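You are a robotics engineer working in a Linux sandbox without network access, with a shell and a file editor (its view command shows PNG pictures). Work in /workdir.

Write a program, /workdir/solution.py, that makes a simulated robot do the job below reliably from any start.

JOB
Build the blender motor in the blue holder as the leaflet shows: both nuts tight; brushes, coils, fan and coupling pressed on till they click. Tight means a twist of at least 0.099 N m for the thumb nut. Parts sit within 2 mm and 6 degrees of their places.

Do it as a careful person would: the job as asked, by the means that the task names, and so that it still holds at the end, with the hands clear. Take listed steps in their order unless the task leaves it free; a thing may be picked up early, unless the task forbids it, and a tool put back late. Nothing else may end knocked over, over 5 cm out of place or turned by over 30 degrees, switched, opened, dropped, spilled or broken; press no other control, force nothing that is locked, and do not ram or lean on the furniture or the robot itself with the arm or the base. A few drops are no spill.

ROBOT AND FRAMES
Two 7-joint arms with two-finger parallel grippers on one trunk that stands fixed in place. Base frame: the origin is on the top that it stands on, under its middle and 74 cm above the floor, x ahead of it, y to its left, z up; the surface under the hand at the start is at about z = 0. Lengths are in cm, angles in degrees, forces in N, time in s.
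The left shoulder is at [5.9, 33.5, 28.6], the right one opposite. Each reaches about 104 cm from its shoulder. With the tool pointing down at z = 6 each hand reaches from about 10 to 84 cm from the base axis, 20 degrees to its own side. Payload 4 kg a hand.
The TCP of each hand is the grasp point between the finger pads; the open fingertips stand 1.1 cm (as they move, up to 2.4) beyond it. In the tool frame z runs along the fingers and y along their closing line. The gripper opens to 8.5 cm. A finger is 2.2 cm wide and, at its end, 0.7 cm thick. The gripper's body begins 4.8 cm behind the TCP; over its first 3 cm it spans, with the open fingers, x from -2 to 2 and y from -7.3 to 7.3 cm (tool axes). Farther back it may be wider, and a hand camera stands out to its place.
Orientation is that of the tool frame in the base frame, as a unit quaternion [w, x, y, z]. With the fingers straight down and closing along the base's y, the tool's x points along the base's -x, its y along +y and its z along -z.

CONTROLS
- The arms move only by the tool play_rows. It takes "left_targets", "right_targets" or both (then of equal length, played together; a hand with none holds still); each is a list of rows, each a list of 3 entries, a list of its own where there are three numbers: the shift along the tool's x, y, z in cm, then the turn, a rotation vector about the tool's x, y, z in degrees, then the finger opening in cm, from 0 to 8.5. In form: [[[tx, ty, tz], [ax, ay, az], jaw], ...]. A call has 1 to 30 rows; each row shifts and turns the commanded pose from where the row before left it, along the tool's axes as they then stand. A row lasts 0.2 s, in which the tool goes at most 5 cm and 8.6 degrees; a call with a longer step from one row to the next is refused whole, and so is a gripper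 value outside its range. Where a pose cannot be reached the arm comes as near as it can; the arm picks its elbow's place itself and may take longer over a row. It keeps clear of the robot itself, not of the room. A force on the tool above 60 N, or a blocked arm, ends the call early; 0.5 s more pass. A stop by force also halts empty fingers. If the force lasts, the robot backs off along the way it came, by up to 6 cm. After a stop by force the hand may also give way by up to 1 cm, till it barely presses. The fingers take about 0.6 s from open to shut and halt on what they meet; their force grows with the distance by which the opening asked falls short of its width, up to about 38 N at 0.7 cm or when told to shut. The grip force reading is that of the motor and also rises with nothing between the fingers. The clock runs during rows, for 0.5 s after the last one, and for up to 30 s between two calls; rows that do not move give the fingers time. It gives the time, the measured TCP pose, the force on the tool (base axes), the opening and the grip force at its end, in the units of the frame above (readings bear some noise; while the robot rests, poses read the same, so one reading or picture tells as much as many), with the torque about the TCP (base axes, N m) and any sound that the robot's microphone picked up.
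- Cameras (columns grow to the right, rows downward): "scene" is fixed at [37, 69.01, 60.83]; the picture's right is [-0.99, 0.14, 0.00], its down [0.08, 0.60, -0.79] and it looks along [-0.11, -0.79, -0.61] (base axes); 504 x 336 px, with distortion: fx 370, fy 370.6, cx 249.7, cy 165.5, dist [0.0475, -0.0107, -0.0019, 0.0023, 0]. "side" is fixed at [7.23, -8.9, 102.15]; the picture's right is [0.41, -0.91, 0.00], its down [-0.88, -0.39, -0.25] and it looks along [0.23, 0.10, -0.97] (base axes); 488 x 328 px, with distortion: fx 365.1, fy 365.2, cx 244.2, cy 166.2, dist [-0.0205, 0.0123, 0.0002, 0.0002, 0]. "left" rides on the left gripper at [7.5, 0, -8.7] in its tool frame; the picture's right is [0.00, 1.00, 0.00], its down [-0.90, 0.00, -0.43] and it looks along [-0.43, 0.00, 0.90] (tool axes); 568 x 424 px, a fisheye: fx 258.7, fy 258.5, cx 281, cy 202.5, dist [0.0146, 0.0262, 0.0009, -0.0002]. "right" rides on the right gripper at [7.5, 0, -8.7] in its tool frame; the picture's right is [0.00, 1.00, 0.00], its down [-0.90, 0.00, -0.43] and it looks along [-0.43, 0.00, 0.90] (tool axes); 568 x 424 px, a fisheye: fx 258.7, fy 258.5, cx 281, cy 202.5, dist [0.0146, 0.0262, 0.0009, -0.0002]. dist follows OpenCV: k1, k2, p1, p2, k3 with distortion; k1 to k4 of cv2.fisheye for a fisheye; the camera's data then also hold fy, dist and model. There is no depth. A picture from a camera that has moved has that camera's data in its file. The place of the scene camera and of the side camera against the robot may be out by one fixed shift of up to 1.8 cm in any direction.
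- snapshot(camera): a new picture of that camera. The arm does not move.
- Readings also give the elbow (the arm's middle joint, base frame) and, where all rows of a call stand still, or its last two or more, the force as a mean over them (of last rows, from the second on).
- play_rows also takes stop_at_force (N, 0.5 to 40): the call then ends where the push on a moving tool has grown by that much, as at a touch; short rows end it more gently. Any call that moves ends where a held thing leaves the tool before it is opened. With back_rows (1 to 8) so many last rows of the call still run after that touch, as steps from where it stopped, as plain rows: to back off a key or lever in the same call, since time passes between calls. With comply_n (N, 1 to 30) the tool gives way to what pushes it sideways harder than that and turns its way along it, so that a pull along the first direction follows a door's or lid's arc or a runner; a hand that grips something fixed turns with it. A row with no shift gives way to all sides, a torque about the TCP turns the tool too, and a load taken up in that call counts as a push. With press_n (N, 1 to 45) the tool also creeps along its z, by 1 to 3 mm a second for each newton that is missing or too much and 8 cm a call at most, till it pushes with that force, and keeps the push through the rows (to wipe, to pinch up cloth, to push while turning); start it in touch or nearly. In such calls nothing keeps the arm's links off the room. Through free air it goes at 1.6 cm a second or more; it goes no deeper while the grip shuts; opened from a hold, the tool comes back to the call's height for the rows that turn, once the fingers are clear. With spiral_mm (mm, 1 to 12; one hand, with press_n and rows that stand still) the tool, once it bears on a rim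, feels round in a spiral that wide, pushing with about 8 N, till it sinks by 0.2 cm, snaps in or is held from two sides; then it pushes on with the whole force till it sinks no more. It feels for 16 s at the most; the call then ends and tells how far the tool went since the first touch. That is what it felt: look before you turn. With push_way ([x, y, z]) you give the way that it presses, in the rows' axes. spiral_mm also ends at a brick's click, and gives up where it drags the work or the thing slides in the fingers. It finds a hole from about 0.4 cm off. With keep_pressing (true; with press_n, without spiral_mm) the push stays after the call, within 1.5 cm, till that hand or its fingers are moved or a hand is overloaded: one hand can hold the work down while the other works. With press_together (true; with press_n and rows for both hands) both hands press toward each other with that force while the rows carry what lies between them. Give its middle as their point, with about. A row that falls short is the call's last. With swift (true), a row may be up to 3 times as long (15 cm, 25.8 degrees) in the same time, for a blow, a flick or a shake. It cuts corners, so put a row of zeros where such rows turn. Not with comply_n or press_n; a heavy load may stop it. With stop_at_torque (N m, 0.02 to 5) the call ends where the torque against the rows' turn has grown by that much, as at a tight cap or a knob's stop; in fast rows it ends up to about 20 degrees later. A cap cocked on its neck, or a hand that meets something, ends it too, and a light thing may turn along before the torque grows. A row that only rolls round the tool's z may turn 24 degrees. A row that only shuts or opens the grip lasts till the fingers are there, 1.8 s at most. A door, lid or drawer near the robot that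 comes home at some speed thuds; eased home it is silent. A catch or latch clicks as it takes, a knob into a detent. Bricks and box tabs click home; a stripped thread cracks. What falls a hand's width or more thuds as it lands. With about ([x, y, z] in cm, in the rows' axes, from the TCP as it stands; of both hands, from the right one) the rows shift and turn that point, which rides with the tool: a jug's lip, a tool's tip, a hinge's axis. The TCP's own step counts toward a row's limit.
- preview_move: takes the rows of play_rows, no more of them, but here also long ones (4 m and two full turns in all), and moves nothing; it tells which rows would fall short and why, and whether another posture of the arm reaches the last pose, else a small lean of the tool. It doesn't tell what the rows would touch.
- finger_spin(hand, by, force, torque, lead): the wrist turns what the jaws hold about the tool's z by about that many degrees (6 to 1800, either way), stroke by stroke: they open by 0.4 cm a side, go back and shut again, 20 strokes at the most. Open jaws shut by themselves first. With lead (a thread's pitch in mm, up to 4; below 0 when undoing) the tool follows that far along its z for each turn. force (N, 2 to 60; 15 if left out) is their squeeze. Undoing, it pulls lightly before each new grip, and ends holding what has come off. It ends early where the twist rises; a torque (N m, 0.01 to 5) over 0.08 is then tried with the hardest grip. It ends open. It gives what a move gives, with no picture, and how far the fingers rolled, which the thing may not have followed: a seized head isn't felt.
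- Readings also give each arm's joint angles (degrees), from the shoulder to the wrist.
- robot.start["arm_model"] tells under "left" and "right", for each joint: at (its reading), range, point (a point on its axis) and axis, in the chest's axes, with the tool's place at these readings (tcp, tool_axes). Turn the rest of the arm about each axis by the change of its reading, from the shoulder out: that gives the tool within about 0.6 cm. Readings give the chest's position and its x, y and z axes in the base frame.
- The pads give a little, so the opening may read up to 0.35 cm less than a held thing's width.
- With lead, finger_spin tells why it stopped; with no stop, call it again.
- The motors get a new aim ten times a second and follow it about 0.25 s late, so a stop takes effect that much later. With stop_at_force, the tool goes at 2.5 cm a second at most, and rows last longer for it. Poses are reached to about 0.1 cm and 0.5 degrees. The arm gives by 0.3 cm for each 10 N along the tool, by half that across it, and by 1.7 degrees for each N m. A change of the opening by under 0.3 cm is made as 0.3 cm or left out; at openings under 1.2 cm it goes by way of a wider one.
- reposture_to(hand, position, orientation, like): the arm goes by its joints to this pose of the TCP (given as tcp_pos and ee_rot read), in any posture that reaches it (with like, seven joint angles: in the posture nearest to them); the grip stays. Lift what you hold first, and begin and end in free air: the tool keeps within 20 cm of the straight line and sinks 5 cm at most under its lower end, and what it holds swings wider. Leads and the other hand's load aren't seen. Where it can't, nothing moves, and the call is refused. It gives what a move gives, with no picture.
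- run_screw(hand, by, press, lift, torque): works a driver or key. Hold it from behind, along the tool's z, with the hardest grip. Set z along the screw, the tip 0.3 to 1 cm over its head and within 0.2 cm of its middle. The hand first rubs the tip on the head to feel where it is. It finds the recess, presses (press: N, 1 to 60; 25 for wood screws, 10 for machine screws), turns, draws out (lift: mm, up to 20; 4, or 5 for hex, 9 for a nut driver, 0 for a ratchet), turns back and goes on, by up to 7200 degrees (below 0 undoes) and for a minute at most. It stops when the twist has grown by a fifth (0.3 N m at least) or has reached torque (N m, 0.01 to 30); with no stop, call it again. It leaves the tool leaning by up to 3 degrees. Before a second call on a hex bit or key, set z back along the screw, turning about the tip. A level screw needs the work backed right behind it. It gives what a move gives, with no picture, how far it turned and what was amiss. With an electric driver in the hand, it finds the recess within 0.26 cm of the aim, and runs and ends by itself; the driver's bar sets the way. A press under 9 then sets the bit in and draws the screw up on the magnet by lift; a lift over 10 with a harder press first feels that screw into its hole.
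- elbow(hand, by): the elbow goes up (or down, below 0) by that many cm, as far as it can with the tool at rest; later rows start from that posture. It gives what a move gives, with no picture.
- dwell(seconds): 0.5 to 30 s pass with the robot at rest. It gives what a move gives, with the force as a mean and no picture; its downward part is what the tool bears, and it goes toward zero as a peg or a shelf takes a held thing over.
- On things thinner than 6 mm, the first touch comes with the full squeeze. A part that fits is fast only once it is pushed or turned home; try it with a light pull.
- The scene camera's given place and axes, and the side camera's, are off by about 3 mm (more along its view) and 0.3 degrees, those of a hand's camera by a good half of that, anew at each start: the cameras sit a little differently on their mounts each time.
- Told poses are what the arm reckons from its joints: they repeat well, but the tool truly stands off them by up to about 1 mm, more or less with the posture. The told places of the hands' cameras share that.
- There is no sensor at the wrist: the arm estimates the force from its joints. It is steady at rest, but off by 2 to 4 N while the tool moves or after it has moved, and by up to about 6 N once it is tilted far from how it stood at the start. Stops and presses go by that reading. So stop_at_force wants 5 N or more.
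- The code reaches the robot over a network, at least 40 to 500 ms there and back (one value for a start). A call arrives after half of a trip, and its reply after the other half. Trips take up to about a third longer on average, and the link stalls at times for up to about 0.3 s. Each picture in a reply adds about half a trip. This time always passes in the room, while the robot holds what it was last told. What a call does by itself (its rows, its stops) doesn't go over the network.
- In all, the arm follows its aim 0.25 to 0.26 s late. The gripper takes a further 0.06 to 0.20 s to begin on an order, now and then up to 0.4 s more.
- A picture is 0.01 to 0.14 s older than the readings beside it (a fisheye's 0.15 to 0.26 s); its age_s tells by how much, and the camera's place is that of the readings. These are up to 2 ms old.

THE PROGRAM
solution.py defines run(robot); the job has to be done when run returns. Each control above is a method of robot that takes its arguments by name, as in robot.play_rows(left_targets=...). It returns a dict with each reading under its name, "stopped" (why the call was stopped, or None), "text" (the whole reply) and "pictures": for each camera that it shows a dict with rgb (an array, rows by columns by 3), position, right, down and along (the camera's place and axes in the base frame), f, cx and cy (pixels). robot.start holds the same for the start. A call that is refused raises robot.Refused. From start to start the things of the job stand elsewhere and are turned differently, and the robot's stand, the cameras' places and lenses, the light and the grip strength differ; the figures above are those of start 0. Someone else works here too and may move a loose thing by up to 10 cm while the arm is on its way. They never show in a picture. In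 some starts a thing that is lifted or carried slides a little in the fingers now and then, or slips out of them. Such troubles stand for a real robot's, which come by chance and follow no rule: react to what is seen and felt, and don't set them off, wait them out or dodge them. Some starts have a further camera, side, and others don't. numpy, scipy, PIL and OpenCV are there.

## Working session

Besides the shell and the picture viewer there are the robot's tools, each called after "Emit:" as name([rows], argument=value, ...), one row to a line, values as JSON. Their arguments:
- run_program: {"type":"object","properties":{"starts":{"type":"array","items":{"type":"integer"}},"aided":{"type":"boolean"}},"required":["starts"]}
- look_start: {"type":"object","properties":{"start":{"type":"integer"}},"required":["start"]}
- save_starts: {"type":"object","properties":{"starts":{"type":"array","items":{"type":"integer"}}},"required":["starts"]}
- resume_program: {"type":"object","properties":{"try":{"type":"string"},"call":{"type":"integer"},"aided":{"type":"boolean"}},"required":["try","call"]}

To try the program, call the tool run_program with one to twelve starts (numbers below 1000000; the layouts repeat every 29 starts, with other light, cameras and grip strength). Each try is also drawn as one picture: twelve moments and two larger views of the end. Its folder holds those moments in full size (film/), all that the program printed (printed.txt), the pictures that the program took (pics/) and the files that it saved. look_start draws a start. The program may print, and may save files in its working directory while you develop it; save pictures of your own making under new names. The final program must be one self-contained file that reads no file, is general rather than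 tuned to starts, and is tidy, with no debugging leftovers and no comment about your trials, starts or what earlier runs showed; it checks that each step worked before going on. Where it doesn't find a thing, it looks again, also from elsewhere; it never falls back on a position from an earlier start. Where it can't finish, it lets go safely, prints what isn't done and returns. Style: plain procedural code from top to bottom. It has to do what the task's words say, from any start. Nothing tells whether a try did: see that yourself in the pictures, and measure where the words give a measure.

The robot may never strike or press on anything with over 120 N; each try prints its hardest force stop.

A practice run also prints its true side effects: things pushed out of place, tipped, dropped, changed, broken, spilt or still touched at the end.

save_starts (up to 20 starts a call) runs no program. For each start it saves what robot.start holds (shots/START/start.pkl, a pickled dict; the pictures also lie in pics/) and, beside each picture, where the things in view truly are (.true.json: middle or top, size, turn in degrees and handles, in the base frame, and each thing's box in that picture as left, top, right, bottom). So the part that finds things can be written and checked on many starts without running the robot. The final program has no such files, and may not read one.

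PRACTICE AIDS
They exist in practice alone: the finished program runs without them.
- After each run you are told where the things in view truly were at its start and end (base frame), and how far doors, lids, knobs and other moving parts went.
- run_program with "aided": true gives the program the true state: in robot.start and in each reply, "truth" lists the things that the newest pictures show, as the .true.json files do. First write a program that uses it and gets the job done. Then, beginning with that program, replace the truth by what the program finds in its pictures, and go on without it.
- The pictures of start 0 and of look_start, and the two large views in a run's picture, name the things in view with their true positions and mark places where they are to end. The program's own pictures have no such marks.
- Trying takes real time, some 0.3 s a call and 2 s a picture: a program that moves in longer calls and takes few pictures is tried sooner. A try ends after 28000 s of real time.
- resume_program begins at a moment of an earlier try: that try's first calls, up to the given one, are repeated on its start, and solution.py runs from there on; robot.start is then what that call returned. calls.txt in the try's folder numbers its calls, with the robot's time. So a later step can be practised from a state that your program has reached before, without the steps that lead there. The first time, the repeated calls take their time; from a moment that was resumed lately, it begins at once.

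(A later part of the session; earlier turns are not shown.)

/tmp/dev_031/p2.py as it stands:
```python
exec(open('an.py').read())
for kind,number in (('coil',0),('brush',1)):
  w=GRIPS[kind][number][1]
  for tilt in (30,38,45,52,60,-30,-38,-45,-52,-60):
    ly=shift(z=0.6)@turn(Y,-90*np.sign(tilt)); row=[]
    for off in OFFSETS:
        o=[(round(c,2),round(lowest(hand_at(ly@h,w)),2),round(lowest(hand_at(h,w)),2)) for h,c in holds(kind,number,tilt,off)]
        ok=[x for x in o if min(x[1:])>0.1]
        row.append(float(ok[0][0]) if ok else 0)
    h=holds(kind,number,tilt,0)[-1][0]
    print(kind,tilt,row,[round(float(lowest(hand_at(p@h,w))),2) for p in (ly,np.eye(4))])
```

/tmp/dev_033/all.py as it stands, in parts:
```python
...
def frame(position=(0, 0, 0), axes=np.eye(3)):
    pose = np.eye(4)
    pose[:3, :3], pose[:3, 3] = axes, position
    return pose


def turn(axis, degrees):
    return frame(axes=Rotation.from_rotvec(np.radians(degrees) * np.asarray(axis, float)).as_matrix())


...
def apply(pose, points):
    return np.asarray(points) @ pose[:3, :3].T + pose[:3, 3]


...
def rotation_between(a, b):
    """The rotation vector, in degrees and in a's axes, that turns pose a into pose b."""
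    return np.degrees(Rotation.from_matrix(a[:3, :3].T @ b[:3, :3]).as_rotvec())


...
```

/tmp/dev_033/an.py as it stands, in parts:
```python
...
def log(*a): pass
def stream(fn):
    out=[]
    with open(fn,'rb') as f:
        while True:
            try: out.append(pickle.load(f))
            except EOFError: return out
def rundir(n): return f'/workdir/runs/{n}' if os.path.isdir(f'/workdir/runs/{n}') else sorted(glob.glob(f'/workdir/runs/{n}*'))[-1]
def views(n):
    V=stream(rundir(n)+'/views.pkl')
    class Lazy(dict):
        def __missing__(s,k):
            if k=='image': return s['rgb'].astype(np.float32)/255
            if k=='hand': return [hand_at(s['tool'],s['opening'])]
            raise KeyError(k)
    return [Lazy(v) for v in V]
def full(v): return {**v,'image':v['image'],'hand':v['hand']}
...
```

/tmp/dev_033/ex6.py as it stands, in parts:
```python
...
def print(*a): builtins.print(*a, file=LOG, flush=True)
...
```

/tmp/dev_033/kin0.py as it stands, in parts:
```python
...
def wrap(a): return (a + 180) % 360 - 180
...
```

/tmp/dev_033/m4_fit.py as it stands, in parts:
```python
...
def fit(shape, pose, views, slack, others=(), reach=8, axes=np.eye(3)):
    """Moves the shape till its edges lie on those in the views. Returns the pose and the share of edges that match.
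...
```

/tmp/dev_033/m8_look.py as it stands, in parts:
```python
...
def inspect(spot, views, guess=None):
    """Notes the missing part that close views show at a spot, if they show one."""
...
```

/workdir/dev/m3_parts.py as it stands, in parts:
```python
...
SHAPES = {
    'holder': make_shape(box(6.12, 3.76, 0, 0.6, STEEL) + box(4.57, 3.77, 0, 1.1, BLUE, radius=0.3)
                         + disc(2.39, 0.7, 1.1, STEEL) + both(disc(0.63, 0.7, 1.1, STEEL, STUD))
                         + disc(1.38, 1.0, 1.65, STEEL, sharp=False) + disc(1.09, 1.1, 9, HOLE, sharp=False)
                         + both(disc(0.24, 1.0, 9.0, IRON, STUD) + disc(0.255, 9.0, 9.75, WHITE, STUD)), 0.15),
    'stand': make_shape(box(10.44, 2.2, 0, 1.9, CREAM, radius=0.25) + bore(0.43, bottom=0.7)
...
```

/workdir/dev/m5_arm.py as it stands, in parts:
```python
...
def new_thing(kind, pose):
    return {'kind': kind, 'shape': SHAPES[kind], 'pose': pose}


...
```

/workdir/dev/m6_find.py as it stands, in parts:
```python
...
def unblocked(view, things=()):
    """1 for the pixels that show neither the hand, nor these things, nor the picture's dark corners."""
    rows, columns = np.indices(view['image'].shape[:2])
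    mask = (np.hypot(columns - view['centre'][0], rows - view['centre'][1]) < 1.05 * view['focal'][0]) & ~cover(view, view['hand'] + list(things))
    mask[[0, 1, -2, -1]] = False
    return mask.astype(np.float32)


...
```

```bash
cd /workdir/dev; cat lg.sh f.sh sub.py; grep -n "step coupling" ../runs/034_start199/log.txt | head; awk '/step coupling 0/{f=1} f' ../runs/034_start199/log.txt | grep -v "   ?" | cut -c1-230 | sed -n '28,75p'
```

```text
#!/bin/bash
# lg.sh run width from-pattern lines
d=$(ls -d /workdir/runs/${1} /workdir/runs/${1}_* 2>/dev/null | head -1); grep -v '\. view' $d/log.txt | sed -n "/${3:-.}/,\$p" | awk '!/^   \./ || /TOUCH|stopped|spiral|heard/' | grep -v 'present?\|   ?\|calibrate' | sed 's/the commanded pose.*got//; s/the commanded pose is now the measured one//; s/stopped in row//; s/(\(left\|right\) hand)//; s/the force on the tool changed by as much as was asked/TOUCH/; s/array(//g; s/np.float64//; s/.push_way.: \[[^]]*\]//; s/  */ /g; s/\[ /[/g; s/ \]/]/g; s/-0\. /0 /g; s/0\. /0 /g' | head -${4:-60} | cut -c1-${2:-200}
#!/bin/bash
# f.sh run 'sed range' width
grep -v "\. view" ../runs/$1/log.txt | sed -n "$2" | grep -v "^   ?\|^vantage\|^outline\|wider\|^slid" | sed 's/stopped in row . (.* hand): the force on the tool changed.*/TOUCH/; s/stopped in row/STOP/; s/the commanded pose.*//; s/.push_way.: \[[^]]*\]//; s/array(//g; s/stop_at_force/saf/; s/  */ /g; s/\[ /[/g; s/ \]/]/g; s/ t[0-9]* / /; s/^ \. //' | cut -c1-${3:-120}
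def sub(fn, a, b):
    s=open(fn).read(); assert s.count(a)==1, (fn, s.count(a), a); open(fn,'w').write(s.replace(a,b,1))
def subdef(fn, name, new):
    import re
    s=open(fn).read(); m=re.search(r'^def %s\(.*?(?=^\n\n|\Z)'%name, s, re.S|re.M); assert m,(fn,name)
    open(fn,'w').write(s[:m.start()]+new.strip('\n')+'\n'+s[m.end():])
2308:=== step coupling 0 call 1440
2376:=== step coupling 1 call 1494
2389:=== step coupling 2 call 1502
   . 1464 t3124 play l 3  [50.03  4.86 16.67] F [ 0. -2. -1.] w 1.99 35.6   
   . view 252 left
slid? [0.   0.01 0.04] [[-0.15  0.53]] 0.593
grip coupling 252 moved [0. 0. 0.] q 0.593 | wide [-0.03 -0.01  0.01] [ 0.02 -0.54  0.  ] q 0.595
fit holder [251, 252] [50.14  4.86  0.  ] moved [ 0.18 -0.09  0.  ] [-0.    0.   -0.23] q 0.698
   . 1466 t3126 play l 2 {'stop_at_force': 6} [50.19  4.88 15.83] F [-0. -0. -1.] w 1.99 35.7   
   . 1467 t3128 play l 3 {'stop_at_force': 5} [50.25  4.81 15.34] F [-0. -0.  0.] w 1.99 35.4  stopped in row 3 (left hand): the force on the tool changed by as much as was asked; the commanded pose now lies on the row's line, as 
   . 1468 t3129 play l 6 {'press_n': 12, 'push_way': [-0.0, -0.0, 1.0]} [50.34  4.84 15.34] F [-2.  1. 12.] w 1.99 35.5   
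   . 1469 t3131 play l 6 {'press_n': 18, 'push_way': [-0.0, -0.0, 1.0]} [50.36  4.74 15.2 ] F [-1.  2. 17.] w 1.99 35.7   
left [ 0.2  -0.12  0.24] mouth 1.4 0 0
   . 1470 t3133 play l 2  [50.2   4.82 15.19] F [ 2. -0.  6.] w 1.99 35.5   
   . 1471 t3134 play l 2  [49.96  4.94 16.24] F [-1. -0.  0.] w 1.99 35.6   
   . 1472 t3135 play l 3  [47.89  1.49 16.28] F [-2. -0.  0.] w 1.99 35.9   
   . view 253 left
   . 1474 t3137 play l 3  [49.96  4.89 16.25] F [-2. -1. -3.] w 1.99 35.6   
   . view 254 left
slid? [-0.01 -0.01  0.1 ] [[0.35 1.29]] 0.356
grip coupling 254 moved [0. 0. 0.] q 0.356 | wide [-0.09  0.01  0.07] [ 0.  -2.3 -0. ] q 0.383
fit holder [253, 254] [50.11  4.87  0.  ] moved [-0.03  0.01  0.  ] [0.   0.   0.06] q 0.722
   . 1476 t3139 play l 2 {'stop_at_force': 6} [50.1   4.81 15.83] F [-2. -1. -2.] w 1.99 35.9   
   . 1477 t3140 play l 3 {'stop_at_force': 5} [50.12  4.84 15.2 ] F [-3.  0.  0.] w 1.99 35.3  stopped in row 3 (left hand): the force on the tool changed by as much as was asked; the commanded pose now lies on the row's line, as 
   . 1478 t3142 play l 6 {'press_n': 12, 'push_way': [0.0, 0.0, 1.0]} [50.18  4.81 15.02] F [-4.  2. 11.] w 1.99 35.4   
   . 1479 t3144 play l 6 {'press_n': 18, 'push_way': [-0.0, 0.0, 1.0]} [50.2   4.81 14.92] F [-4.  2. 17.] w 1.99 35.9   
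left [ 0.08 -0.04 -0.04] mouth 1.4 0 0
   . 1480 t3146 play l 6 {'press_n': 12, 'push_way': [-0.01, 0.01, 1.0]} [50.17  4.84 14.92] F [-3.  2. 13.] w 1.99 35.9   
   . 1481 t3148 play l 6 {'press_n': 18, 'push_way': [-0.01, 0.01, 1.0]} [50.23  4.78 14.91] F [-5.  3. 20.] w 1.99 35.9   
   . 1482 t3150 play l 6 {'press_n': 24, 'push_way': [-0.01, 0.0, 1.0]} [50.28  4.78 14.54] F [-5.  3. 21.] w 1.99 36.1   
   . 1483 t3152 play l 6 {'press_n': 30, 'push_way': [-0.0, 0.0, 1.0]} [50.23  4.72 14.41] F [-7.  4. 31.] w 1.99 36.0   
   . 1484 t3154 play l 6 {'press_n': 35, 'push_way': [-0.01, 0.01, 1.0]} [50.24  4.74 14.41] F [-7.  4. 34.] w 1.99 35.8   
   . 1485 t3156 play l 6 {'press_n': 40, 'push_way': [-0.01, 0.0, 1.0]} [50.26  4.74 14.39] F [-7.  3. 40.] w 1.99 36.2   
   . 1486 t3158 play l 6 {'press_n': 45, 'push_way': [-0.01, 0.0, 1.0]} [50.25  4.74 14.39] F [-7.  3. 45.] w 1.99 36.1   
pressed [ 0.13 -0.11 -0.02] 0
   . 1487 t3160 play l 2  [50.19  4.77 14.4 ] F [-3.  1.  1.] w 2.88 0.1   
   . 1488 t3162 play l 4  [49.89  5.06 15.6 ] F [-1.  0.  0.] w 2.88 0.1   
   . 1489 t3164 play l 3  [49.87  5.02 18.61] F [-3. -0. -1.] w 2.88 0.1   
   . 1490 t3165 play l 3  [47.83  1.52 18.56] F [-0. -1. -2.] w 2.88 0.0   
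   . view 255 left
   . 1492 t3166 play l 3  [49.87  5.1  18.52] F [-3.  0.  0.] w 2.88 0.1   
   . 1493 t3168 play l 3  [49.87  5.05 15.58] F [-2. -1.  1.] w 2.88 0.2   
   . view 256 left
fit coupling [255, 256] [50.03  4.93 12.39] moved [-0.08  0.06  0.49] [-0.   -0.   -0.16] q 0.65
=== step coupling 1 call 1494
   . 1495 t3170 play l 2  [49.87  5.05 15.6 ] F [-2. -1.  1.] w 1.92 35.5   
   . 1496 t3172 play l 3  [49.81  5.13 19.95] F [-1. -0.  1.] w 1.92 35.3   
   . 1497 t3174 repo l 0  [50.05  4.92 23.09] F [-2.  0. -1.] w 1.92 35.9 [ 28  33  -8  76   5  72 -35]  
   . 1498 t3175 play l 2  [50.02  4.96 20.46] F [-0.  1.  0.] w 1.92 36.3   
   . 1499 t3177 play l 3  [49.99  0.93 20.48] F [-2. -0. -1.] w 1.92 35.7   
   . view 257 left
```

```bash
cd /workdir/dev; cat p2.py an.py; grep -n "inspect\|TROUBLE\|^plan\|DROP\|forget" ../runs/034_start201/log.txt | cut -c1-220 | head -24
```

```text
exec(open('an.py').read())
import time
def log(*a): pass
def load(fn):
    d,kind,place,_=pickle.load(open(fn,'rb')); world.update(d); world['inspected']=[]; world['failed']=[]
    for t in world['things']+world['lost']: t['shape']=SHAPES[t['kind']]
def first_world(n): return sorted(glob.glob(rundir(n)+'/world*.pkl'),key=lambda f:int(f.split('world')[-1][:-4]))[0]
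if __name__=='__main__':
  load(first_world(sys.argv[1])); spot=np.array(eval(sys.argv[2]),float); rnd=np.random.default_rng(1)
  for kind in sys.argv[3].split(',') if len(sys.argv)>3 else GRIPS:
    world['things']=[t for t in world['things'] if t['kind']!=kind]
    for n,att in enumerate(ATTITUDES[kind]):
      for rep in range(int(sys.argv[4]) if len(sys.argv)>4 else 1):
        if n==2 and kind not in TWO_FOLD or n==3 and kind in EITHER_WAY_UP or n==0 and kind not in ('plate','bridge','fan','rotor'): continue
        p=new_thing(kind,att); p['pose']=at_rest(kind,shift(*spot)@turn(Z,rnd.uniform(0,360))@laid_down(kind,att))
        world['things'].append(p); t0=time.time(); print(kind,att[2,:3].round(1),end=': ')
        for k in range(4):
            plan=plan_regrip(p)
            if not plan: print('NONE',end=' '); break
            p['pose']=plan['goal']; drop=lowest(p); p['pose']=shift(z=-drop*(kind!='rotor' or p['pose'][2,2]<0.9))@p['pose']
            print(plan['hand'][0],'%.0f g%d t%d o%.1f c%.2f p%.1f'%plan['dbg'],'drop %.2f up %.1f'%(drop,p['pose'][2,2]),end=' > ')
            if p['pose'][2,2]>0.9 or kind=='fan' and p['pose'][2,2]>0.2: break
            if kind=='bridge' and p['pose'][2,2]>0.2: p['pose']=shift(*middle(p)[:2])@turn(Z,heading(p['pose'][:3,0]))@laid_down(kind,turn(X,33*np.sign(p['pose'][2,1])))
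        world['things'].pop(); print(' %.0fs'%(time.time()-t0),flush=True)
import os,sys
_d='/workdir/dev/'
exec(''.join(open(f).read() for f in sorted(__import__('glob').glob(_d+'m[0-9]*_*.py')))+open(_d+'dbg.py').read())
def log(*a): pass
def stream(fn):
    out=[]
    with open(fn,'rb') as f:
        while True:
            try: out.append(pickle.load(f))
            except EOFError: return out
def rundir(n): return f'/workdir/runs/{n}' if os.path.isdir(f'/workdir/runs/{n}') else sorted(glob.glob(f'/workdir/runs/{n}*'))[-1]
def views(n):
    V=stream(rundir(n)+'/views.pkl')
    class Lazy(dict):
        def __missing__(s,k):
            if k=='image': return s['rgb'].astype(np.float32)/255
            if k=='hand': return [hand_at(s['tool'],s['opening'])]
            raise KeyError(k)
    return [Lazy(v) for v in V]
def full(v): return {**v,'image':v['image'],'hand':v['hand']}
def fits(n): return stream(rundir(n)+'/fits.pkl')
def survey(n):
    V=[full(v) for v in views(n)]; T,M=pickle.load(open(rundir(n)+'/truth.pkl','rb'))
    for v in V: v['pose']=v['tool']@M[v['side']]
    return V
NAMES={'wound stator':'stator','wound rotor':'rotor','brush plate':'plate','bridge bracket':'bridge','shaft bearing':'bearing','long spacer':'long spacer','short spacer':'short spacer','thumb nut':'nut','carbon brush':'brush','choke coil':'coil'}
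def truth(start):
    out=[]
    for f in sorted(glob.glob(f'/workdir/shots/{start%29}/pics/*.true.json')):
        d=json.load(open(f)); d=d if isinstance(d,list) else d['things']
        for t in d:
            if t['name'] in NAMES and not any(t['name']==u['name'] and t['centre']==u['centre'] for u in out): out.append(t)
    return out
def true_things(start):
    T=truth(start); tp=lambda t: shift(t['centre'][0],t['centre'][1],t['foot_top_z'][0])@turn(Z,t['yaw'])
    out=[new_thing(NAMES[t['name']],tp(t)) for t in T if NAMES[t['name']] not in('brush','coil')]
    g=lambda k:[t['pose'] for t in out if t['kind']==k]
    WT=g('stator')[0]@shift(5,4.75,-0.4); L=g('long spacer'); BT=max(L,key=lambda p:p[:3,3]@L[0][:3,1])@shift(z=-0.4)
    return out+[new_thing('white tray',WT),new_thing('blue tray',BT),new_thing('stand',g('rotor')[0]@shift(z=-0.7)),new_thing('fan',WT@shift(5,4.75,0.4)),new_thing('coupling',BT@shift(6.45,6.15,0.4))]
MN='HOLE DARK BRASS COPPER RED ORANGE BROWN IRON STEEL WHITE CREAM BLUE SKY MAT'.split()

def inspections(n):
    V=views(n); out=[]
    for kinds,spot,ids,things in stream(rundir(n)+'/inspect.pkl'):
        vs=[full(V[i]) for i in ids]; T=[new_thing(k,p) for k,p in things]
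        for v in vs: v['unblocked']=unblocked(v,[t for t in T if t['kind']=='leaflet'])
        out.append((kinds,spot,vs,T))
    return out
98:inspect [ 86.1 -14.3   0.6] ('brush', array([ 86.03, -14.66,   0.6 ]), array([-1., -0.,  0.]), array([0.64, 0.53, 0.83]))
129:inspect [88.5 -2.3  0.6] ('brush', array([87.97, -2.73,  0.6 ]), array([-1.,  0., -0.]), array([0.53, 0.5 , 0.76]))
155:inspect [ 23.1 -16.4   0.6] ('coil', array([ 22.92, -16.36,   0.61]), array([ 1., -0., -0.]), array([0.67, 0.55, 0.85]))
180:inspect [72.   8.5  0.6] ('coil', array([72.24,  8.16,  1.01]), array([ 1.,  0., -0.]), array([0.71, 0.62, 0.92]))
182:plan bearing ('right', array([4.09, 0.  , 0.  , 0.  , 0.36, 0.9 ]), 'to', array([50.,  5.,  1.]), array([-0., -0.,  1.]))
213:forget bearing [50.1   5.29  9.38]
214:TROUBLE the bearing slipped out
243:inspect [50.1   5.29  1.  ] None
287:inspect [55.5  7.9  0.6] None
317:inspect [55.5  1.9  0.6] None
349:inspect [49.2  5.2  1.9] ('bearing', array([49.94,  5.37,  1.84]), array([ 0.38, -0.  ,  0.93]), array([0.32, 0.72, 0.77]))
350:plan bearing None
351:plan bearing None
352:plan bearing None
353:plan bearing None
354:plan bearing None
355:plan bearing None
356:plan bearing None
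357:forget bearing [49.94  5.37  1.84]
358:TROUBLE there is no way to take the bearing
393:inspect [49.94  5.37  1.84] ('bearing', array([50.  ,  5.27,  1.83]), array([ 0.38, -0.01,  0.93]), array([9.  , 0.65, 0.85]))
394:plan bearing None
395:plan bearing None
396:plan bearing None
```

```bash
cd /workdir/dev; awk '/step nut 0/{f=1} f' ../runs/034_start197/log.txt | grep "inspect\|TROUBLE\|^plan\|DROP\|forget\|^truth\|=== " | cut -c1-200 | head -30; echo; awk '/step nut 0/{f=1} f' ../runs/034_start196/log.txt | grep "inspect\|TROUBLE\|^plan\|DROP\|forget\|^truth\|=== " | cut -c1-200 | head -40
```

```text
=== step nut 0 call 1053
plan nut ('left', array([1.05, 0.  , 0.  , 0.  , 0.95, 0.9 ]), 'to', array([25.,  2.,  9.]), array([-0., -0.,  1.]))
truth thumb nut off [-0.01  0.06  0.04] tilt 0 yaw -90.0 z [9.5, 10.9] | host [ 2.3  -0.01  5.8 ] tilt 0 [2.3, 6.5]
truth thumb nut off [-0.01  0.06  0.04] tilt 0 yaw -90.0 z [9.5, 10.9] | host [ 2.3  -0.01  5.8 ] tilt 0 [2.3, 6.5]
truth thumb nut off [-0.03  0.09  0.01] tilt 0 yaw -90.0 z [9.5, 10.9] | host [ 2.3  -0.01  5.8 ] tilt 0 [2.3, 6.5]
=== step nut 1 call 1084
truth thumb nut off [-0.04 -0.01 -0.06] tilt 0 yaw -160.0 z [9.4, 10.8] | host [ 2.3  -0.01  5.7 ] tilt 0 [2.3, 6.5]
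truth thumb nut off [-0.04 -0.01 -0.06] tilt 0 yaw 130.0 z [9.4, 10.8] | host [ 2.3  -0.01  5.7 ] tilt 0 [2.3, 6.5]
truth thumb nut off [-0.04 -0.01 -0.06] tilt 0 yaw 58.0 z [9.4, 10.8] | host [ 2.3  -0.01  5.7 ] tilt 0 [2.3, 6.5]
truth thumb nut off [-0.04 -0.01 -0.06] tilt 0 yaw -12.0 z [9.4, 10.8] | host [ 2.3  -0.01  5.7 ] tilt 0 [2.3, 6.5]
truth thumb nut off [ 0.06 -0.01 -0.06] tilt 0 yaw -81.0 z [9.4, 10.8] | host [ 2.3  -0.11  5.7 ] tilt 0 [2.3, 6.5]
truth thumb nut off [ 0.06 -0.01 -0.06] tilt 0 yaw -152.0 z [9.4, 10.8] | host [ 2.3  -0.11  5.7 ] tilt 0 [2.3, 6.5]
truth thumb nut off [ 0.06 -0.01 -0.16] tilt 0 yaw 143.0 z [9.3, 10.7] | host [ 2.3  -0.11  5.6 ] tilt 0 [2.3, 6.5]
truth thumb nut off [ 0.06 -0.01 -0.16] tilt 0 yaw 73.0 z [9.3, 10.7] | host [ 2.3  -0.11  5.6 ] tilt 0 [2.3, 6.5]
truth thumb nut off [ 0.06 -0.01 -0.16] tilt 0 yaw 8.0 z [9.3, 10.7] | host [ 2.3  -0.11  5.6 ] tilt 0 [2.3, 6.5]
truth thumb nut off [-0.04 -0.01 -0.16] tilt 0 yaw -62.0 z [9.3, 10.7] | host [ 2.3  -0.01  5.6 ] tilt 0 [2.3, 6.5]
truth thumb nut off [ 0.06 -0.01 -0.16] tilt 0 yaw -125.0 z [9.3, 10.7] | host [ 2.3  -0.11  5.6 ] tilt 0 [2.3, 6.5]
truth thumb nut off [ 0.06 -0.01 -0.16] tilt 0 yaw 164.0 z [9.3, 10.7] | host [ 2.3  -0.11  5.6 ] tilt 0 [2.3, 6.5]
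truth thumb nut off [ 0.06 -0.01 -0.16] tilt 0 yaw 101.0 z [9.3, 10.7] | host [ 2.3  -0.11  5.6 ] tilt 0 [2.3, 6.5]
truth thumb nut off [ 0.06 -0.01 -0.26] tilt 0 yaw 31.0 z [9.2, 10.6] | host [ 2.3  -0.11  5.5 ] tilt 0 [2.3, 6.5]
truth thumb nut off [ 0.06 -0.01 -0.26] tilt 0 yaw -35.0 z [9.2, 10.6] | host [ 2.3  -0.11  5.5 ] tilt 0 [2.3, 6.5]
truth thumb nut off [ 0.06 -0.01 -0.26] tilt 0 yaw -105.0 z [9.2, 10.6] | host [ 2.3  -0.11  5.5 ] tilt 0 [2.3, 6.5]
truth thumb nut off [ 0.06 -0.01 -0.26] tilt 0 yaw -171.0 z [9.2, 10.6] | host [ 2.3  -0.11  5.5 ] tilt 0 [2.3, 6.5]
truth thumb nut off [-0.04 -0.01 -0.26] tilt 0 yaw 118.0 z [9.2, 10.6] | host [ 2.3  -0.11  5.5 ] tilt 0 [2.3, 6.5]
truth thumb nut off [-0.04 -0.01 -0.26] tilt 0 yaw 55.0 z [9.2, 10.6] | host [ 2.3  -0.01  5.5 ] tilt 0 [2.3, 6.5]
truth thumb nut off [-0.04 -0.01 -0.26] tilt 0 yaw -15.0 z [9.2, 10.6] | host [ 2.3  -0.01  5.5 ] tilt 0 [2.3, 6.5]
truth thumb nut off [-0.04 -0.01 -0.36] tilt 0 yaw -82.0 z [9.1, 10.5] | host [ 2.3  -0.01  5.4 ] tilt 0 [2.3, 6.5]
truth thumb nut off [-0.04 -0.01 -0.36] tilt 0 yaw -153.0 z [9.1, 10.5] | host [ 2.3  -0.01  5.4 ] tilt 0 [2.3, 6.5]
truth thumb nut off [-0.04 -0.01 -0.36] tilt 0 yaw 143.0 z [9.1, 10.5] | host [ 2.3  -0.01  5.4 ] tilt 0 [2.3, 6.5]
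truth thumb nut off [ 0.06 -0.01 -0.36] tilt 0 yaw 72.0 z [9.1, 10.5] | host [ 2.3  -0.11  5.4 ] tilt 0 [2.3, 6.5]

=== step nut 0 call 2055
plan nut ('left', array([0.57, 0.  , 0.  , 0.  , 0.95, 0.9 ]), 'to', array([47.,  5.,  9.]), array([ 0., -0.,  1.]))
DROP nut [47.19  5.02 18.04]
forget nut [47.21  5.02 18.16]
TROUBLE the nut slipped out
=== step nut 1 call 2072
inspect [47.21  5.02  1.  ] None
inspect [47.1   4.9  10.08] ('nut', array([47.24,  4.96, 10.44]), array([ 0.,  0., -1.]), array([0.6 , 0.52, 0.81]))
plan nut None
plan nut ('left', array([  9.75,   0.  , 150.  ,   0.75,   0.87,   0.9 ]), 'to', array([63., 26.,  1.]), array([1., 0., 0.]))
plan nut ('right', array([  8.35,   0.  , 128.  ,   0.  ,   0.93,   0.9 ]), 'to', array([63., 24.,  1.]), array([1., 0., 0.]))
plan nut ('left', array([   7.93,    0.  , -135.  ,    0.  ,    1.  ,    0.9 ]), 'to', array([37., 25.,  1.]), array([-1.,  0.,  0.]))
truth thumb nut off [-0.01 -0.37  0.01] tilt 91 yaw -179.0 z [-0.2, 1.6]
truth thumb nut off [-0.01 -0.37  0.01] tilt 91 yaw -179.0 z [-0.2, 1.6]
truth thumb nut off [ 0.   -0.29  0.04] tilt 90 yaw 180.0 z [-0.3, 1.6]
=== step nut 2 call 2148
plan nut ('left', array([0.68, 0.  , 0.  , 0.  , 0.95, 0.9 ]), 'to', array([47.,  5.,  9.]), array([ 0., -0.,  1.]))
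truth thumb nut off [ 0.01 -0.01  0.02] tilt 0 yaw -90.0 z [9.6, 11.0] | host [2.6  0.21 5.6 ] tilt 7 [2.2, 7.2]
truth thumb nut off [ 0.01 -0.01  0.02] tilt 0 yaw -90.0 z [9.6, 11.0] | host [2.6  0.21 5.6 ] tilt 7 [2.2, 7.2]
truth thumb nut off [ 6.96  6.37 -9.88] tilt 90 yaw -60.0 z [0.0, 1.3]
=== step nut 3 call 2180
forget nut [47.24  5.13 10.48]
TROUBLE the nut is not where it was
=== step nut 4 call 2189
inspect [47.24  5.13 10.48] None
inspect [54.3 11.5  0.6] ('nut', array([54.23, 11.56,  0.66]), array([ 1.,  0., -0.]), array([0.9 , 0.57, 0.87]))
plan nut ('left', array([13.48,  0.  , 60.  ,  0.2 ,  0.35,  0.9 ]), 'to', array([42., 19.,  0.]), array([0., 0., 1.]))
truth thumb nut off [ 0.01 -0.09  0.06] tilt 0 yaw 150.0 z [0.1, 1.5]
truth thumb nut off [ 0.01 -0.09  0.06] tilt 0 yaw 150.0 z [0.1, 1.5]
truth thumb nut off [-0.04 -0.1   0.  ] tilt 0 yaw 150.0 z [0.0, 1.4]
=== step nut 5 call 2261
plan nut ('right', array([0.57, 0.  , 0.  , 0.  , 0.95, 0.9 ]), 'to', array([47.,  5.,  9.]), array([ 0., -0.,  1.]))
truth thumb nut off [0.05 0.03 0.05] tilt 0 yaw 105.0 z [9.6, 11.0] | host [2.6 0.2 5.6] tilt 7 [2.2, 7.2]
truth thumb nut off [0.05 0.03 0.05] tilt 0 yaw 105.0 z [9.6, 11.0] | host [2.6 0.2 5.6] tilt 7 [2.2, 7.2]
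forget nut [47.23  5.07 10.25]
truth thumb nut off [11.27  3.63 -9.55] tilt 180 yaw 108.0 z [0.0, 1.4]
=== step nut 6 call 2298
inspect [47.23  5.07 10.25] None
inspect [58.8  8.8  0.6] ('nut', array([58.61,  8.78,  0.7 ]), array([-0., -0., -1.]), array([0.84, 0.57, 0.87]))
plan nut ('left', array([13.39,  0.  , 60.  ,  0.2 ,  0.35,  0.9 ]), 'to', array([66., 25.,  0.]), array([0., 0., 1.]))
```

```bash
cd /workdir/dev; awk '/step nut 0/{f=1} f' ../runs/034_start197/log.txt | grep "inspect\|TROUBLE\|^plan\|DROP\|forget\|=== \|   ? nut" | cut -c1-160 | head -40; echo; awk '/step nut 1 call 2072/{f=1} f' ../runs/034_start196/log.txt | grep  "inspect\|   ? nut\|\. view" | cut -c1-160 | head -30; cat dbg.py | head -40
```

```text
=== step nut 0 call 1053
plan nut ('left', array([1.05, 0.  , 0.  , 0.  , 0.95, 0.9 ]), 'to', array([25.,  2.,  9.]), array([-0., -0.,  1.]))
=== step nut 1 call 1084
=== step nut 2 call 1176
=== step nut 0 call 1176
plan nut ('left', array([0.89, 0.  , 0.  , 0.  , 0.95, 0.9 ]), 'to', array([25., -2.,  9.]), array([-0., -0.,  1.]))
DROP nut [25.   -2.29 18.16]
forget nut [25.   -2.31 18.16]
TROUBLE the nut slipped out
=== step nut 1 call 1199
   ? nut True [-0. -0.  1.] [25.13 -2.22  2.21] match 0.0 q 0.61 0.508
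   ? nut False [-0.  0.  1.] [25.22 -2.69  0.9 ] match 0.0 q 0.309 -0.009
   ? nut True [1. 0. 0.] [25.02 -2.33  2.16] match 0.0 q 0.305 0.203
   ? nut False [ 1.  0. -0.] [25.18 -2.9   0.98] match 0.0 q 0.165 -0.154
   ? nut True [ 1.  0. -0.] [25.31 -2.16  2.17] match 0.0 q 0.538 0.436
   ? nut False [ 1. -0. -0.] [25.37 -2.57  0.89] match 0.0 q 0.303 -0.016
   ? nut True [ 0.  0. -1.] [25.03 -2.23  2.2 ] match 0.0 q 0.542 0.47
   ? nut False [-0. -0. -1.] [25.25 -2.7   0.95] match 0.0 q 0.289 -0.033
inspect [25.   -2.31  1.  ] None
   ? nut True [-0.  0.  1.] [24.88 -2.11 10.44] match 0.439 q 0.4 0.614
   ? nut False [0. 0. 1.] [24.86 -2.2   9.71] match 0.547 q 0.594 0.74
   ? nut True [ 1. -0.  0.] [24.98 -2.06 10.4 ] match 0.391 q 0.434 0.623
   ? nut False [ 1.  0. -0.] [24.94 -2.    9.93] match 0.426 q 0.434 0.489
   ? nut True [1. 0. 0.] [24.74 -2.13 10.37] match 0.489 q 0.402 0.629
   ? nut False [ 0.97 -0.   -0.24] [24.83 -2.11  9.87] match 0.533 q 0.471 0.587
   ? nut True [ 0.  0. -1.] [24.87 -2.09 10.44] match 0.568 q 0.412 0.692
   ? nut False [-0. -0. -1.] [24.88 -2.22  9.99] match 0.606 q 0.561 0.744
inspect [24.9  -2.3   9.48] ('nut', array([24.88, -2.22,  9.99]), array([-0., -0., -1.]), array([0.61, 0.56, 0.74]))
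plan nut None
plan nut ('left', array([ 11.76,   0.  , 150.  ,   0.45,   0.61,   0.9 ]), 'to', array([48., 26.,  1.]), array([1., 0., 0.]))
plan nut ('left', array([ 10.54,   0.  , 142.  ,   0.  ,   0.7 ,   0.9 ]), 'to', array([48., 26.,  1.]), array([1., 0., 0.]))
plan nut ('right', array([  9.41,   0.  , 120.  ,  -0.45,   0.93,   0.9 ]), 'to', array([45., 36.,  1.]), array([1., 0., 0.]))
TROUBLE the left hand found no way
=== step nut 2 call 1270
TROUBLE the left hand found no way
=== step nut 3 call 1291
TROUBLE the nut did not go in
=== step nut 4 call 1359
TROUBLE the left hand found no way
=== step nut 5 call 1380

   . view 405 right
   . view 406 right
   . view 407 right
   ? nut True [ 0. -0.  1.] [47.19  4.9   2.2 ] match 0.0 q 0.57 0.496
   ? nut False [0. 0. 1.] [47.56  4.46  0.9 ] match 0.0 q 0.376 0.055
   ? nut True [ 1.  0. -0.] [47.39  5.12  2.15] match 0.0 q 0.36 0.257
   ? nut False [1. 0. 0.] [47.51  4.47  0.94] match 0.0 q 0.39 0.068
   ? nut True [1. 0. 0.] [47.4   4.83  2.15] match 0.0 q 0.308 0.2
   ? nut False [ 1. -0.  0.] [47.5   4.49  0.95] match 0.0 q 0.26 -0.058
   ? nut True [ 0. -0. -1.] [47.18  4.9   2.2 ] match 0.0 q 0.533 0.457
   ? nut False [-0.  0. -1.] [47.54  4.47  0.92] match 0.0 q 0.329 0.014
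inspect [47.21  5.02  1.  ] None
   . view 408 right
   . view 409 right
   . view 410 right
   . view 411 right
   . view 412 right
   . view 413 right
   ? nut True [ 0. -0.  1.] [47.21  4.98 10.44] match 0.465 q 0.412 0.639
   ? nut False [ 0. -0.  1.] [47.25  4.98 10.19] match 0.487 q 0.602 0.757
   ? nut True [ 1. -0.  0.] [47.28  4.89 10.4 ] match 0.525 q 0.346 0.602
   ? nut False [ 1. -0. -0.] [47.26  5.07 10.21] match 0.471 q 0.482 0.567
   ? nut True [1. 0. 0.] [47.23  4.85 10.4 ] match 0.454 q 0.364 0.585
   ? nut False [ 1. -0. -0.] [47.26  5.11 10.4 ] match 0.474 q 0.397 0.578
   ? nut True [ 0.  0. -1.] [47.24  4.96 10.44] match 0.596 q 0.516 0.809
   ? nut False [ 0.  0. -1.] [47.23  4.96 10.44] match 0.573 q 0.511 0.743
inspect [47.1   4.9  10.08] ('nut', array([47.24,  4.96, 10.44]), array([ 0.,  0., -1.]), array([0.6 , 0.52, 0.81]))
   . view 414 left
   . view 415 left
   . view 416 left
import pickle, numpy as np, cv2, sys, json, glob
np.set_printoptions(precision=3, suppress=True, linewidth=170)
def mkview(pic, fix=None):
    return {'image': pic['rgb'].astype(np.float32)/255, 'pose': camera_pose(pic) if fix is None else camera_pose(pic) @ fix, 'focal': np.array([pic['f'], pic['fy']]), 'centre': np.array([pic['cx'], pic['cy']]), 'dist': pic['dist'], 'hand': []}
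def overlay(view, things, P=None, size=None, n=400, others=(), gamma=0.8, text=''):
    if P is None: P = middle(things[0])
    if size is None: size = 2.5 * things[0]['shape']['reach']
    c = view['pose'][:3, 3]; d = unit(P - c)
    r = unit(np.cross(view['pose'][:3, 1], d)); dn = np.cross(d, r)
    if dn[2] > 0.05: r, dn = -r, -dn
    g = (np.arange(n) - (n - 1) / 2) / n * size
    im = sample(view['image'], project(view, P + g[None, :, None] * r + g[:, None, None] * dn))
    im = (np.clip(im, 0, 1)[:, :, ::-1] ** gamma * 255).astype(np.uint8).copy()
    D = np.linalg.norm(P - c)
    for t in things:
        e = visible_edges(t['shape'], t['pose'], view, list(others) + [u for u in things if u is not t])
        q = apply(t['pose'], e[:, :3]) - c; q = q * (D / (q @ d))[:, None]
        for a, b in zip(q @ r, q @ dn):
            cv2.circle(im, (int(round((a / size * n + (n - 1) / 2) * 16)), int(round((b / size * n + (n - 1) / 2) * 16))), 14, (255, 0, 255), -1, cv2.LINE_AA, 4)
    cv2.putText(im, text, (3, 14), 0, 0.45, (0, 255, 255), 1, cv2.LINE_AA)
    return im
def sheet(ims, cols, fn='/tmp/v.png'):
    ims = list(ims)
    while len(ims) % cols: ims.append(ims[0] * 0)
    cv2.imwrite(fn, np.vstack([np.hstack(ims[i:i + cols]) for i in range(0, len(ims), cols)]))
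```

```bash
cd /workdir/runs; for f in 0[12]*/log.txt 03[0-3]*/log.txt 034*/log.txt; do awk -v f=${f%/log.txt} '/^=== step/{s=$3" "$4} /^plan/{if($0!~/None/)n++} /^DROP/{d=1} /^forget/{fg=$0} /TROUBLE.*slipped out/{ if(!d) print f, "step", s, "plans", n, fg; d=0}' $f; done | cut -c1-130 | head -60; ls | wc -l
```

```text
030_start2 step brush 3 plans 12 forget brush [54.15 23.2  10.79]
030_start2 step coil 0 plans 23 forget coil [33.32  5.29 17.94]
031_start128 step short spacer plans 7 forget short spacer [ 27.31 -12.    34.79]
031_start142 step brush 0 plans 18 forget brush [33.13 -3.2  17.56]
031_start142 step brush 1 plans 19 forget brush [26.1  -9.4   9.04]
033_start187 step bridge 0 plans 16 forget bridge [84.33 -0.38 18.6 ]
033_start191 step brush 1 plans 12 forget brush [39.   31.01  2.06]
034_start195 step plate 6 plans 14 forget plate [49.85  5.07  9.93]
034_start201 step bearing 0 plans 1 forget bearing [50.1   5.29  9.38]
034_start202 step plate 3 plans 16 forget plate [45.   10.01 10.25]
034_start202 step plate 6 plans 21 forget plate [45.28  9.5   9.52]
034_start205 step coupling 2 plans 43 forget coupling [58.42  7.43  6.38]
94
```

```bash
cd /workdir/dev; cat > t1.py <<'EOF'
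exec(open('an.py').read())
for run in sys.argv[1:]:
    L=open(rundir(run)+'/log.txt').read().split('\n')
    I=[l for l in L if l.startswith('inspect')]
    S=stream(rundir(run)+'/inspect.pkl'); V=views(run)
    import re
    for n,(l,(kinds,spot,ids,things)) in enumerate(zip(I,S)):
        if "('plate'" not in l: continue
        T=[new_thing(k,p) for k,p in things]; vs=[full(V[i]) for i in ids]
        for v in vs: v['unblocked']=unblocked(v,[t for t in T if t['kind']=='leaflet'])
        # pose as found: from the next view's things
        pose=[p for k,p in V[ids[-1]+1]['things'] if k=='plate'][0]
        c=frame(apply(pose,SHAPES['plate']['middle']))
        qs=[]
        for yaw in range(0,180,12):
            p,q=fit(SHAPES['plate'],pose@turn(Z,yaw),vs,[0.05,0.05,0,0,0,5],T,4)
            qs.append((round(wrap(rotation_between(pose,p)[2],180)),round(q,2)))
        i=L.index(l); tr=[x for x in L[i:] if x.startswith('truth brush plate')][:1]
        print(run,n,l[8:110]); print('   ',' '.join('%d:%.2f'%x for x in qs)); print('   ',tr[0][:120] if tr else '')
EOF
python3 t1.py 034_start195 034_start202 034_start206 034_start196 034_start197 034_start199 034_start205 2>&1 | head -50; grep -h "fixture holder" ../runs/034_start{195,202,206}/log.txt | cut -c1-150
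```

```text
034_start195 5 [66.41  3.5   1.  ] ('plate', array([60.88,  3.46,  1.04]), array([-0.06, -0.26,  0.96]), array([0.87,
    0:0.48 12:0.48 24:0.47 37:0.49 50:0.50 62:0.48 72:0.47 84:0.47 -84:0.47 -72:0.46 -59:0.47 -52:0.49 -38:0.68 -24:0.51 -12:0.48
    truth brush plate off [-0.   -0.02  0.  ] tilt 4 yaw -90.0 z [0.2, 1.0]
034_start195 6 [60.87  3.45  1.04] ('plate', array([60.97,  3.51,  0.86]), array([-0.15,  0.18,  0.97]), array([1.06,
    1:0.54 15:0.73 16:0.71 34:0.52 48:0.51 59:0.51 71:0.51 83:0.51 -88:0.53 -74:0.56 -60:0.52 -49:0.50 -37:0.50 -26:0.50 -13:0.50
    truth brush plate off [-0.   -0.02  0.  ] tilt 4 yaw -90.0 z [0.2, 1.0]
034_start202 7 [51.46  8.65  1.  ] ('plate', array([52.55,  6.48,  0.67]), array([ 0., -0.,  1.]), array([1.07, 0.47,
    0:0.47 14:0.38 16:0.37 37:0.33 46:0.33 61:0.33 77:0.37 90:0.40 -90:0.40 -76:0.37 -59:0.33 -49:0.33 -33:0.34 -17:0.36 -14:0.37
    truth brush plate off [ 0.01  0.01 -0.01] tilt 7 yaw 76.0 z [-0.1, 1.2]
034_start202 8 [45.   10.01 10.25] ('plate', array([45.03,  9.13,  9.58]), array([0.01, 0.41, 0.91]), array([0.69, 0.
    0:0.54 14:0.58 20:0.62 35:0.53 48:0.50 60:0.50 72:0.50 84:0.50 -85:0.53 -72:0.57 -60:0.52 -48:0.49 -36:0.50 -24:0.51 -12:0.51
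    truth brush plate off [ 0.09 -0.09  0.01] tilt 1 yaw -12.0 z [0.3, 0.9]
034_start202 9 [45.28  9.5   9.52] ('plate', array([45.04,  9.53,  9.78]), array([-0.13, -0.36,  0.92]), array([0.77,
    0:0.80 13:0.61 24:0.56 36:0.54 48:0.54 60:0.54 72:0.55 84:0.59 -84:0.61 -72:0.57 -60:0.56 -48:0.55 -36:0.55 -24:0.56 -13:0.60
    truth brush plate off [ 0.08 -0.05  0.01] tilt 1 yaw -30.0 z [0.3, 0.8]
034_start206 6 [ 34.41 -16.94   1.  ] ('plate', array([ 34.68, -17.02,   1.55]), array([-0.36, -0.29,  0.88]), array(
    0:0.60 13:0.57 24:0.55 36:0.55 48:0.56 60:0.55 72:0.57 89:0.62 -88:0.61 -72:0.56 -59:0.55 -48:0.55 -36:0.55 -24:0.55 -12:0.57
    truth brush plate off [-0.02 -0.11 -0.01] tilt 2 yaw 0.0 z [0.3, 0.9]
034_start206 7 [ 56.96 -25.96   0.2 ] ('plate', array([ 57.05, -25.53,   0.2 ]), array([ 0., -0.,  1.]), array([1.28,
    0:0.78 14:0.60 18:0.57 33:0.55 51:0.56 63:0.56 76:0.58 90:0.61 90:0.61 -76:0.59 -62:0.56 -49:0.55 -35:0.56 -20:0.57 -14:0.60
    truth brush plate off [ 0.01 -0.06  0.  ] tilt 0 yaw -1.0 z [6.7, 7.1] | host [ 0.1 -0.   2.5] tilt 0 [2.3, 6.5]
034_start196 30 [45.9  3.7  7.6] ('plate', array([45.09,  4.54,  9.84]), array([-0.  , -0.4 ,  0.92]), array([0.7 , 0.
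    0:0.80 12:0.62 24:0.57 36:0.55 48:0.56 60:0.58 72:0.58 84:0.60 -84:0.59 -72:0.58 -60:0.57 -48:0.56 -36:0.57 -24:0.56 -13:0.60
    truth brush plate off [-0.03  0.08 -0.06] tilt 0 yaw 30.0 z [0.3, 0.7]
034_start197 16 [25.5  1.9  6.9] ('plate', array([24.97,  0.02,  6.96]), array([ 0., -0.,  1.]), array([0.83, 0.7 , 0.
    0:0.65 15:0.49 16:0.49 35:0.46 47:0.46 61:0.46 76:0.48 -90:0.51 -90:0.51 -76:0.47 -60:0.46 -49:0.46 -40:0.46 -17:0.49 -13:0.51
    
034_start199 8 [70.79  2.15  1.3 ] ('plate', array([68.8 , -1.29,  1.13]), array([ 0., -0.,  1.]), array([1.19, 0.44,
    2:0.45 4:0.44 24:0.43 35:0.43 51:0.42 63:0.44 78:0.45 88:0.44 89:0.45 -72:0.42 -61:0.42 -47:0.42 -29:0.44 -16:0.50 -15:0.50
    
034_start199 9 [68.8  -1.29  1.13] ('plate', array([68.72, -1.23,  1.13]), array([ 0., -0.,  1.]), array([9.  , 0.43,
    -3:0.44 12:0.41 23:0.41 36:0.41 48:0.40 58:0.42 72:0.44 88:0.42 -84:0.40 -73:0.40 -61:0.40 -50:0.40 -34:0.43 -17:0.53 -17:0.53
    
034_start199 12 [48.3  6.1  6.9] ('plate', array([49.95,  4.89,  6.88]), array([-0., -0.,  1.]), array([0.81, 0.6 , 0.
    0:0.61 6:0.58 15:0.54 36:0.50 50:0.50 63:0.52 76:0.57 90:0.71 -90:0.71 -78:0.57 -63:0.52 -48:0.50 -37:0.51 -20:0.52 -14:0.55
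    
fixture holder 1.721 [49.8  5.2] 0.0 -> [49.95  5.01 -0.  ] 0.249 q 0.658
fixture holder 1.789 [45. 10.] 0.0 -> [45.08 10.06 -0.  ] -0.035 q 0.632
fixture holder 1.769 [45.  -9.8] 0.0 -> [45.  -9.8 -0. ] -0.022 q 0.684
```

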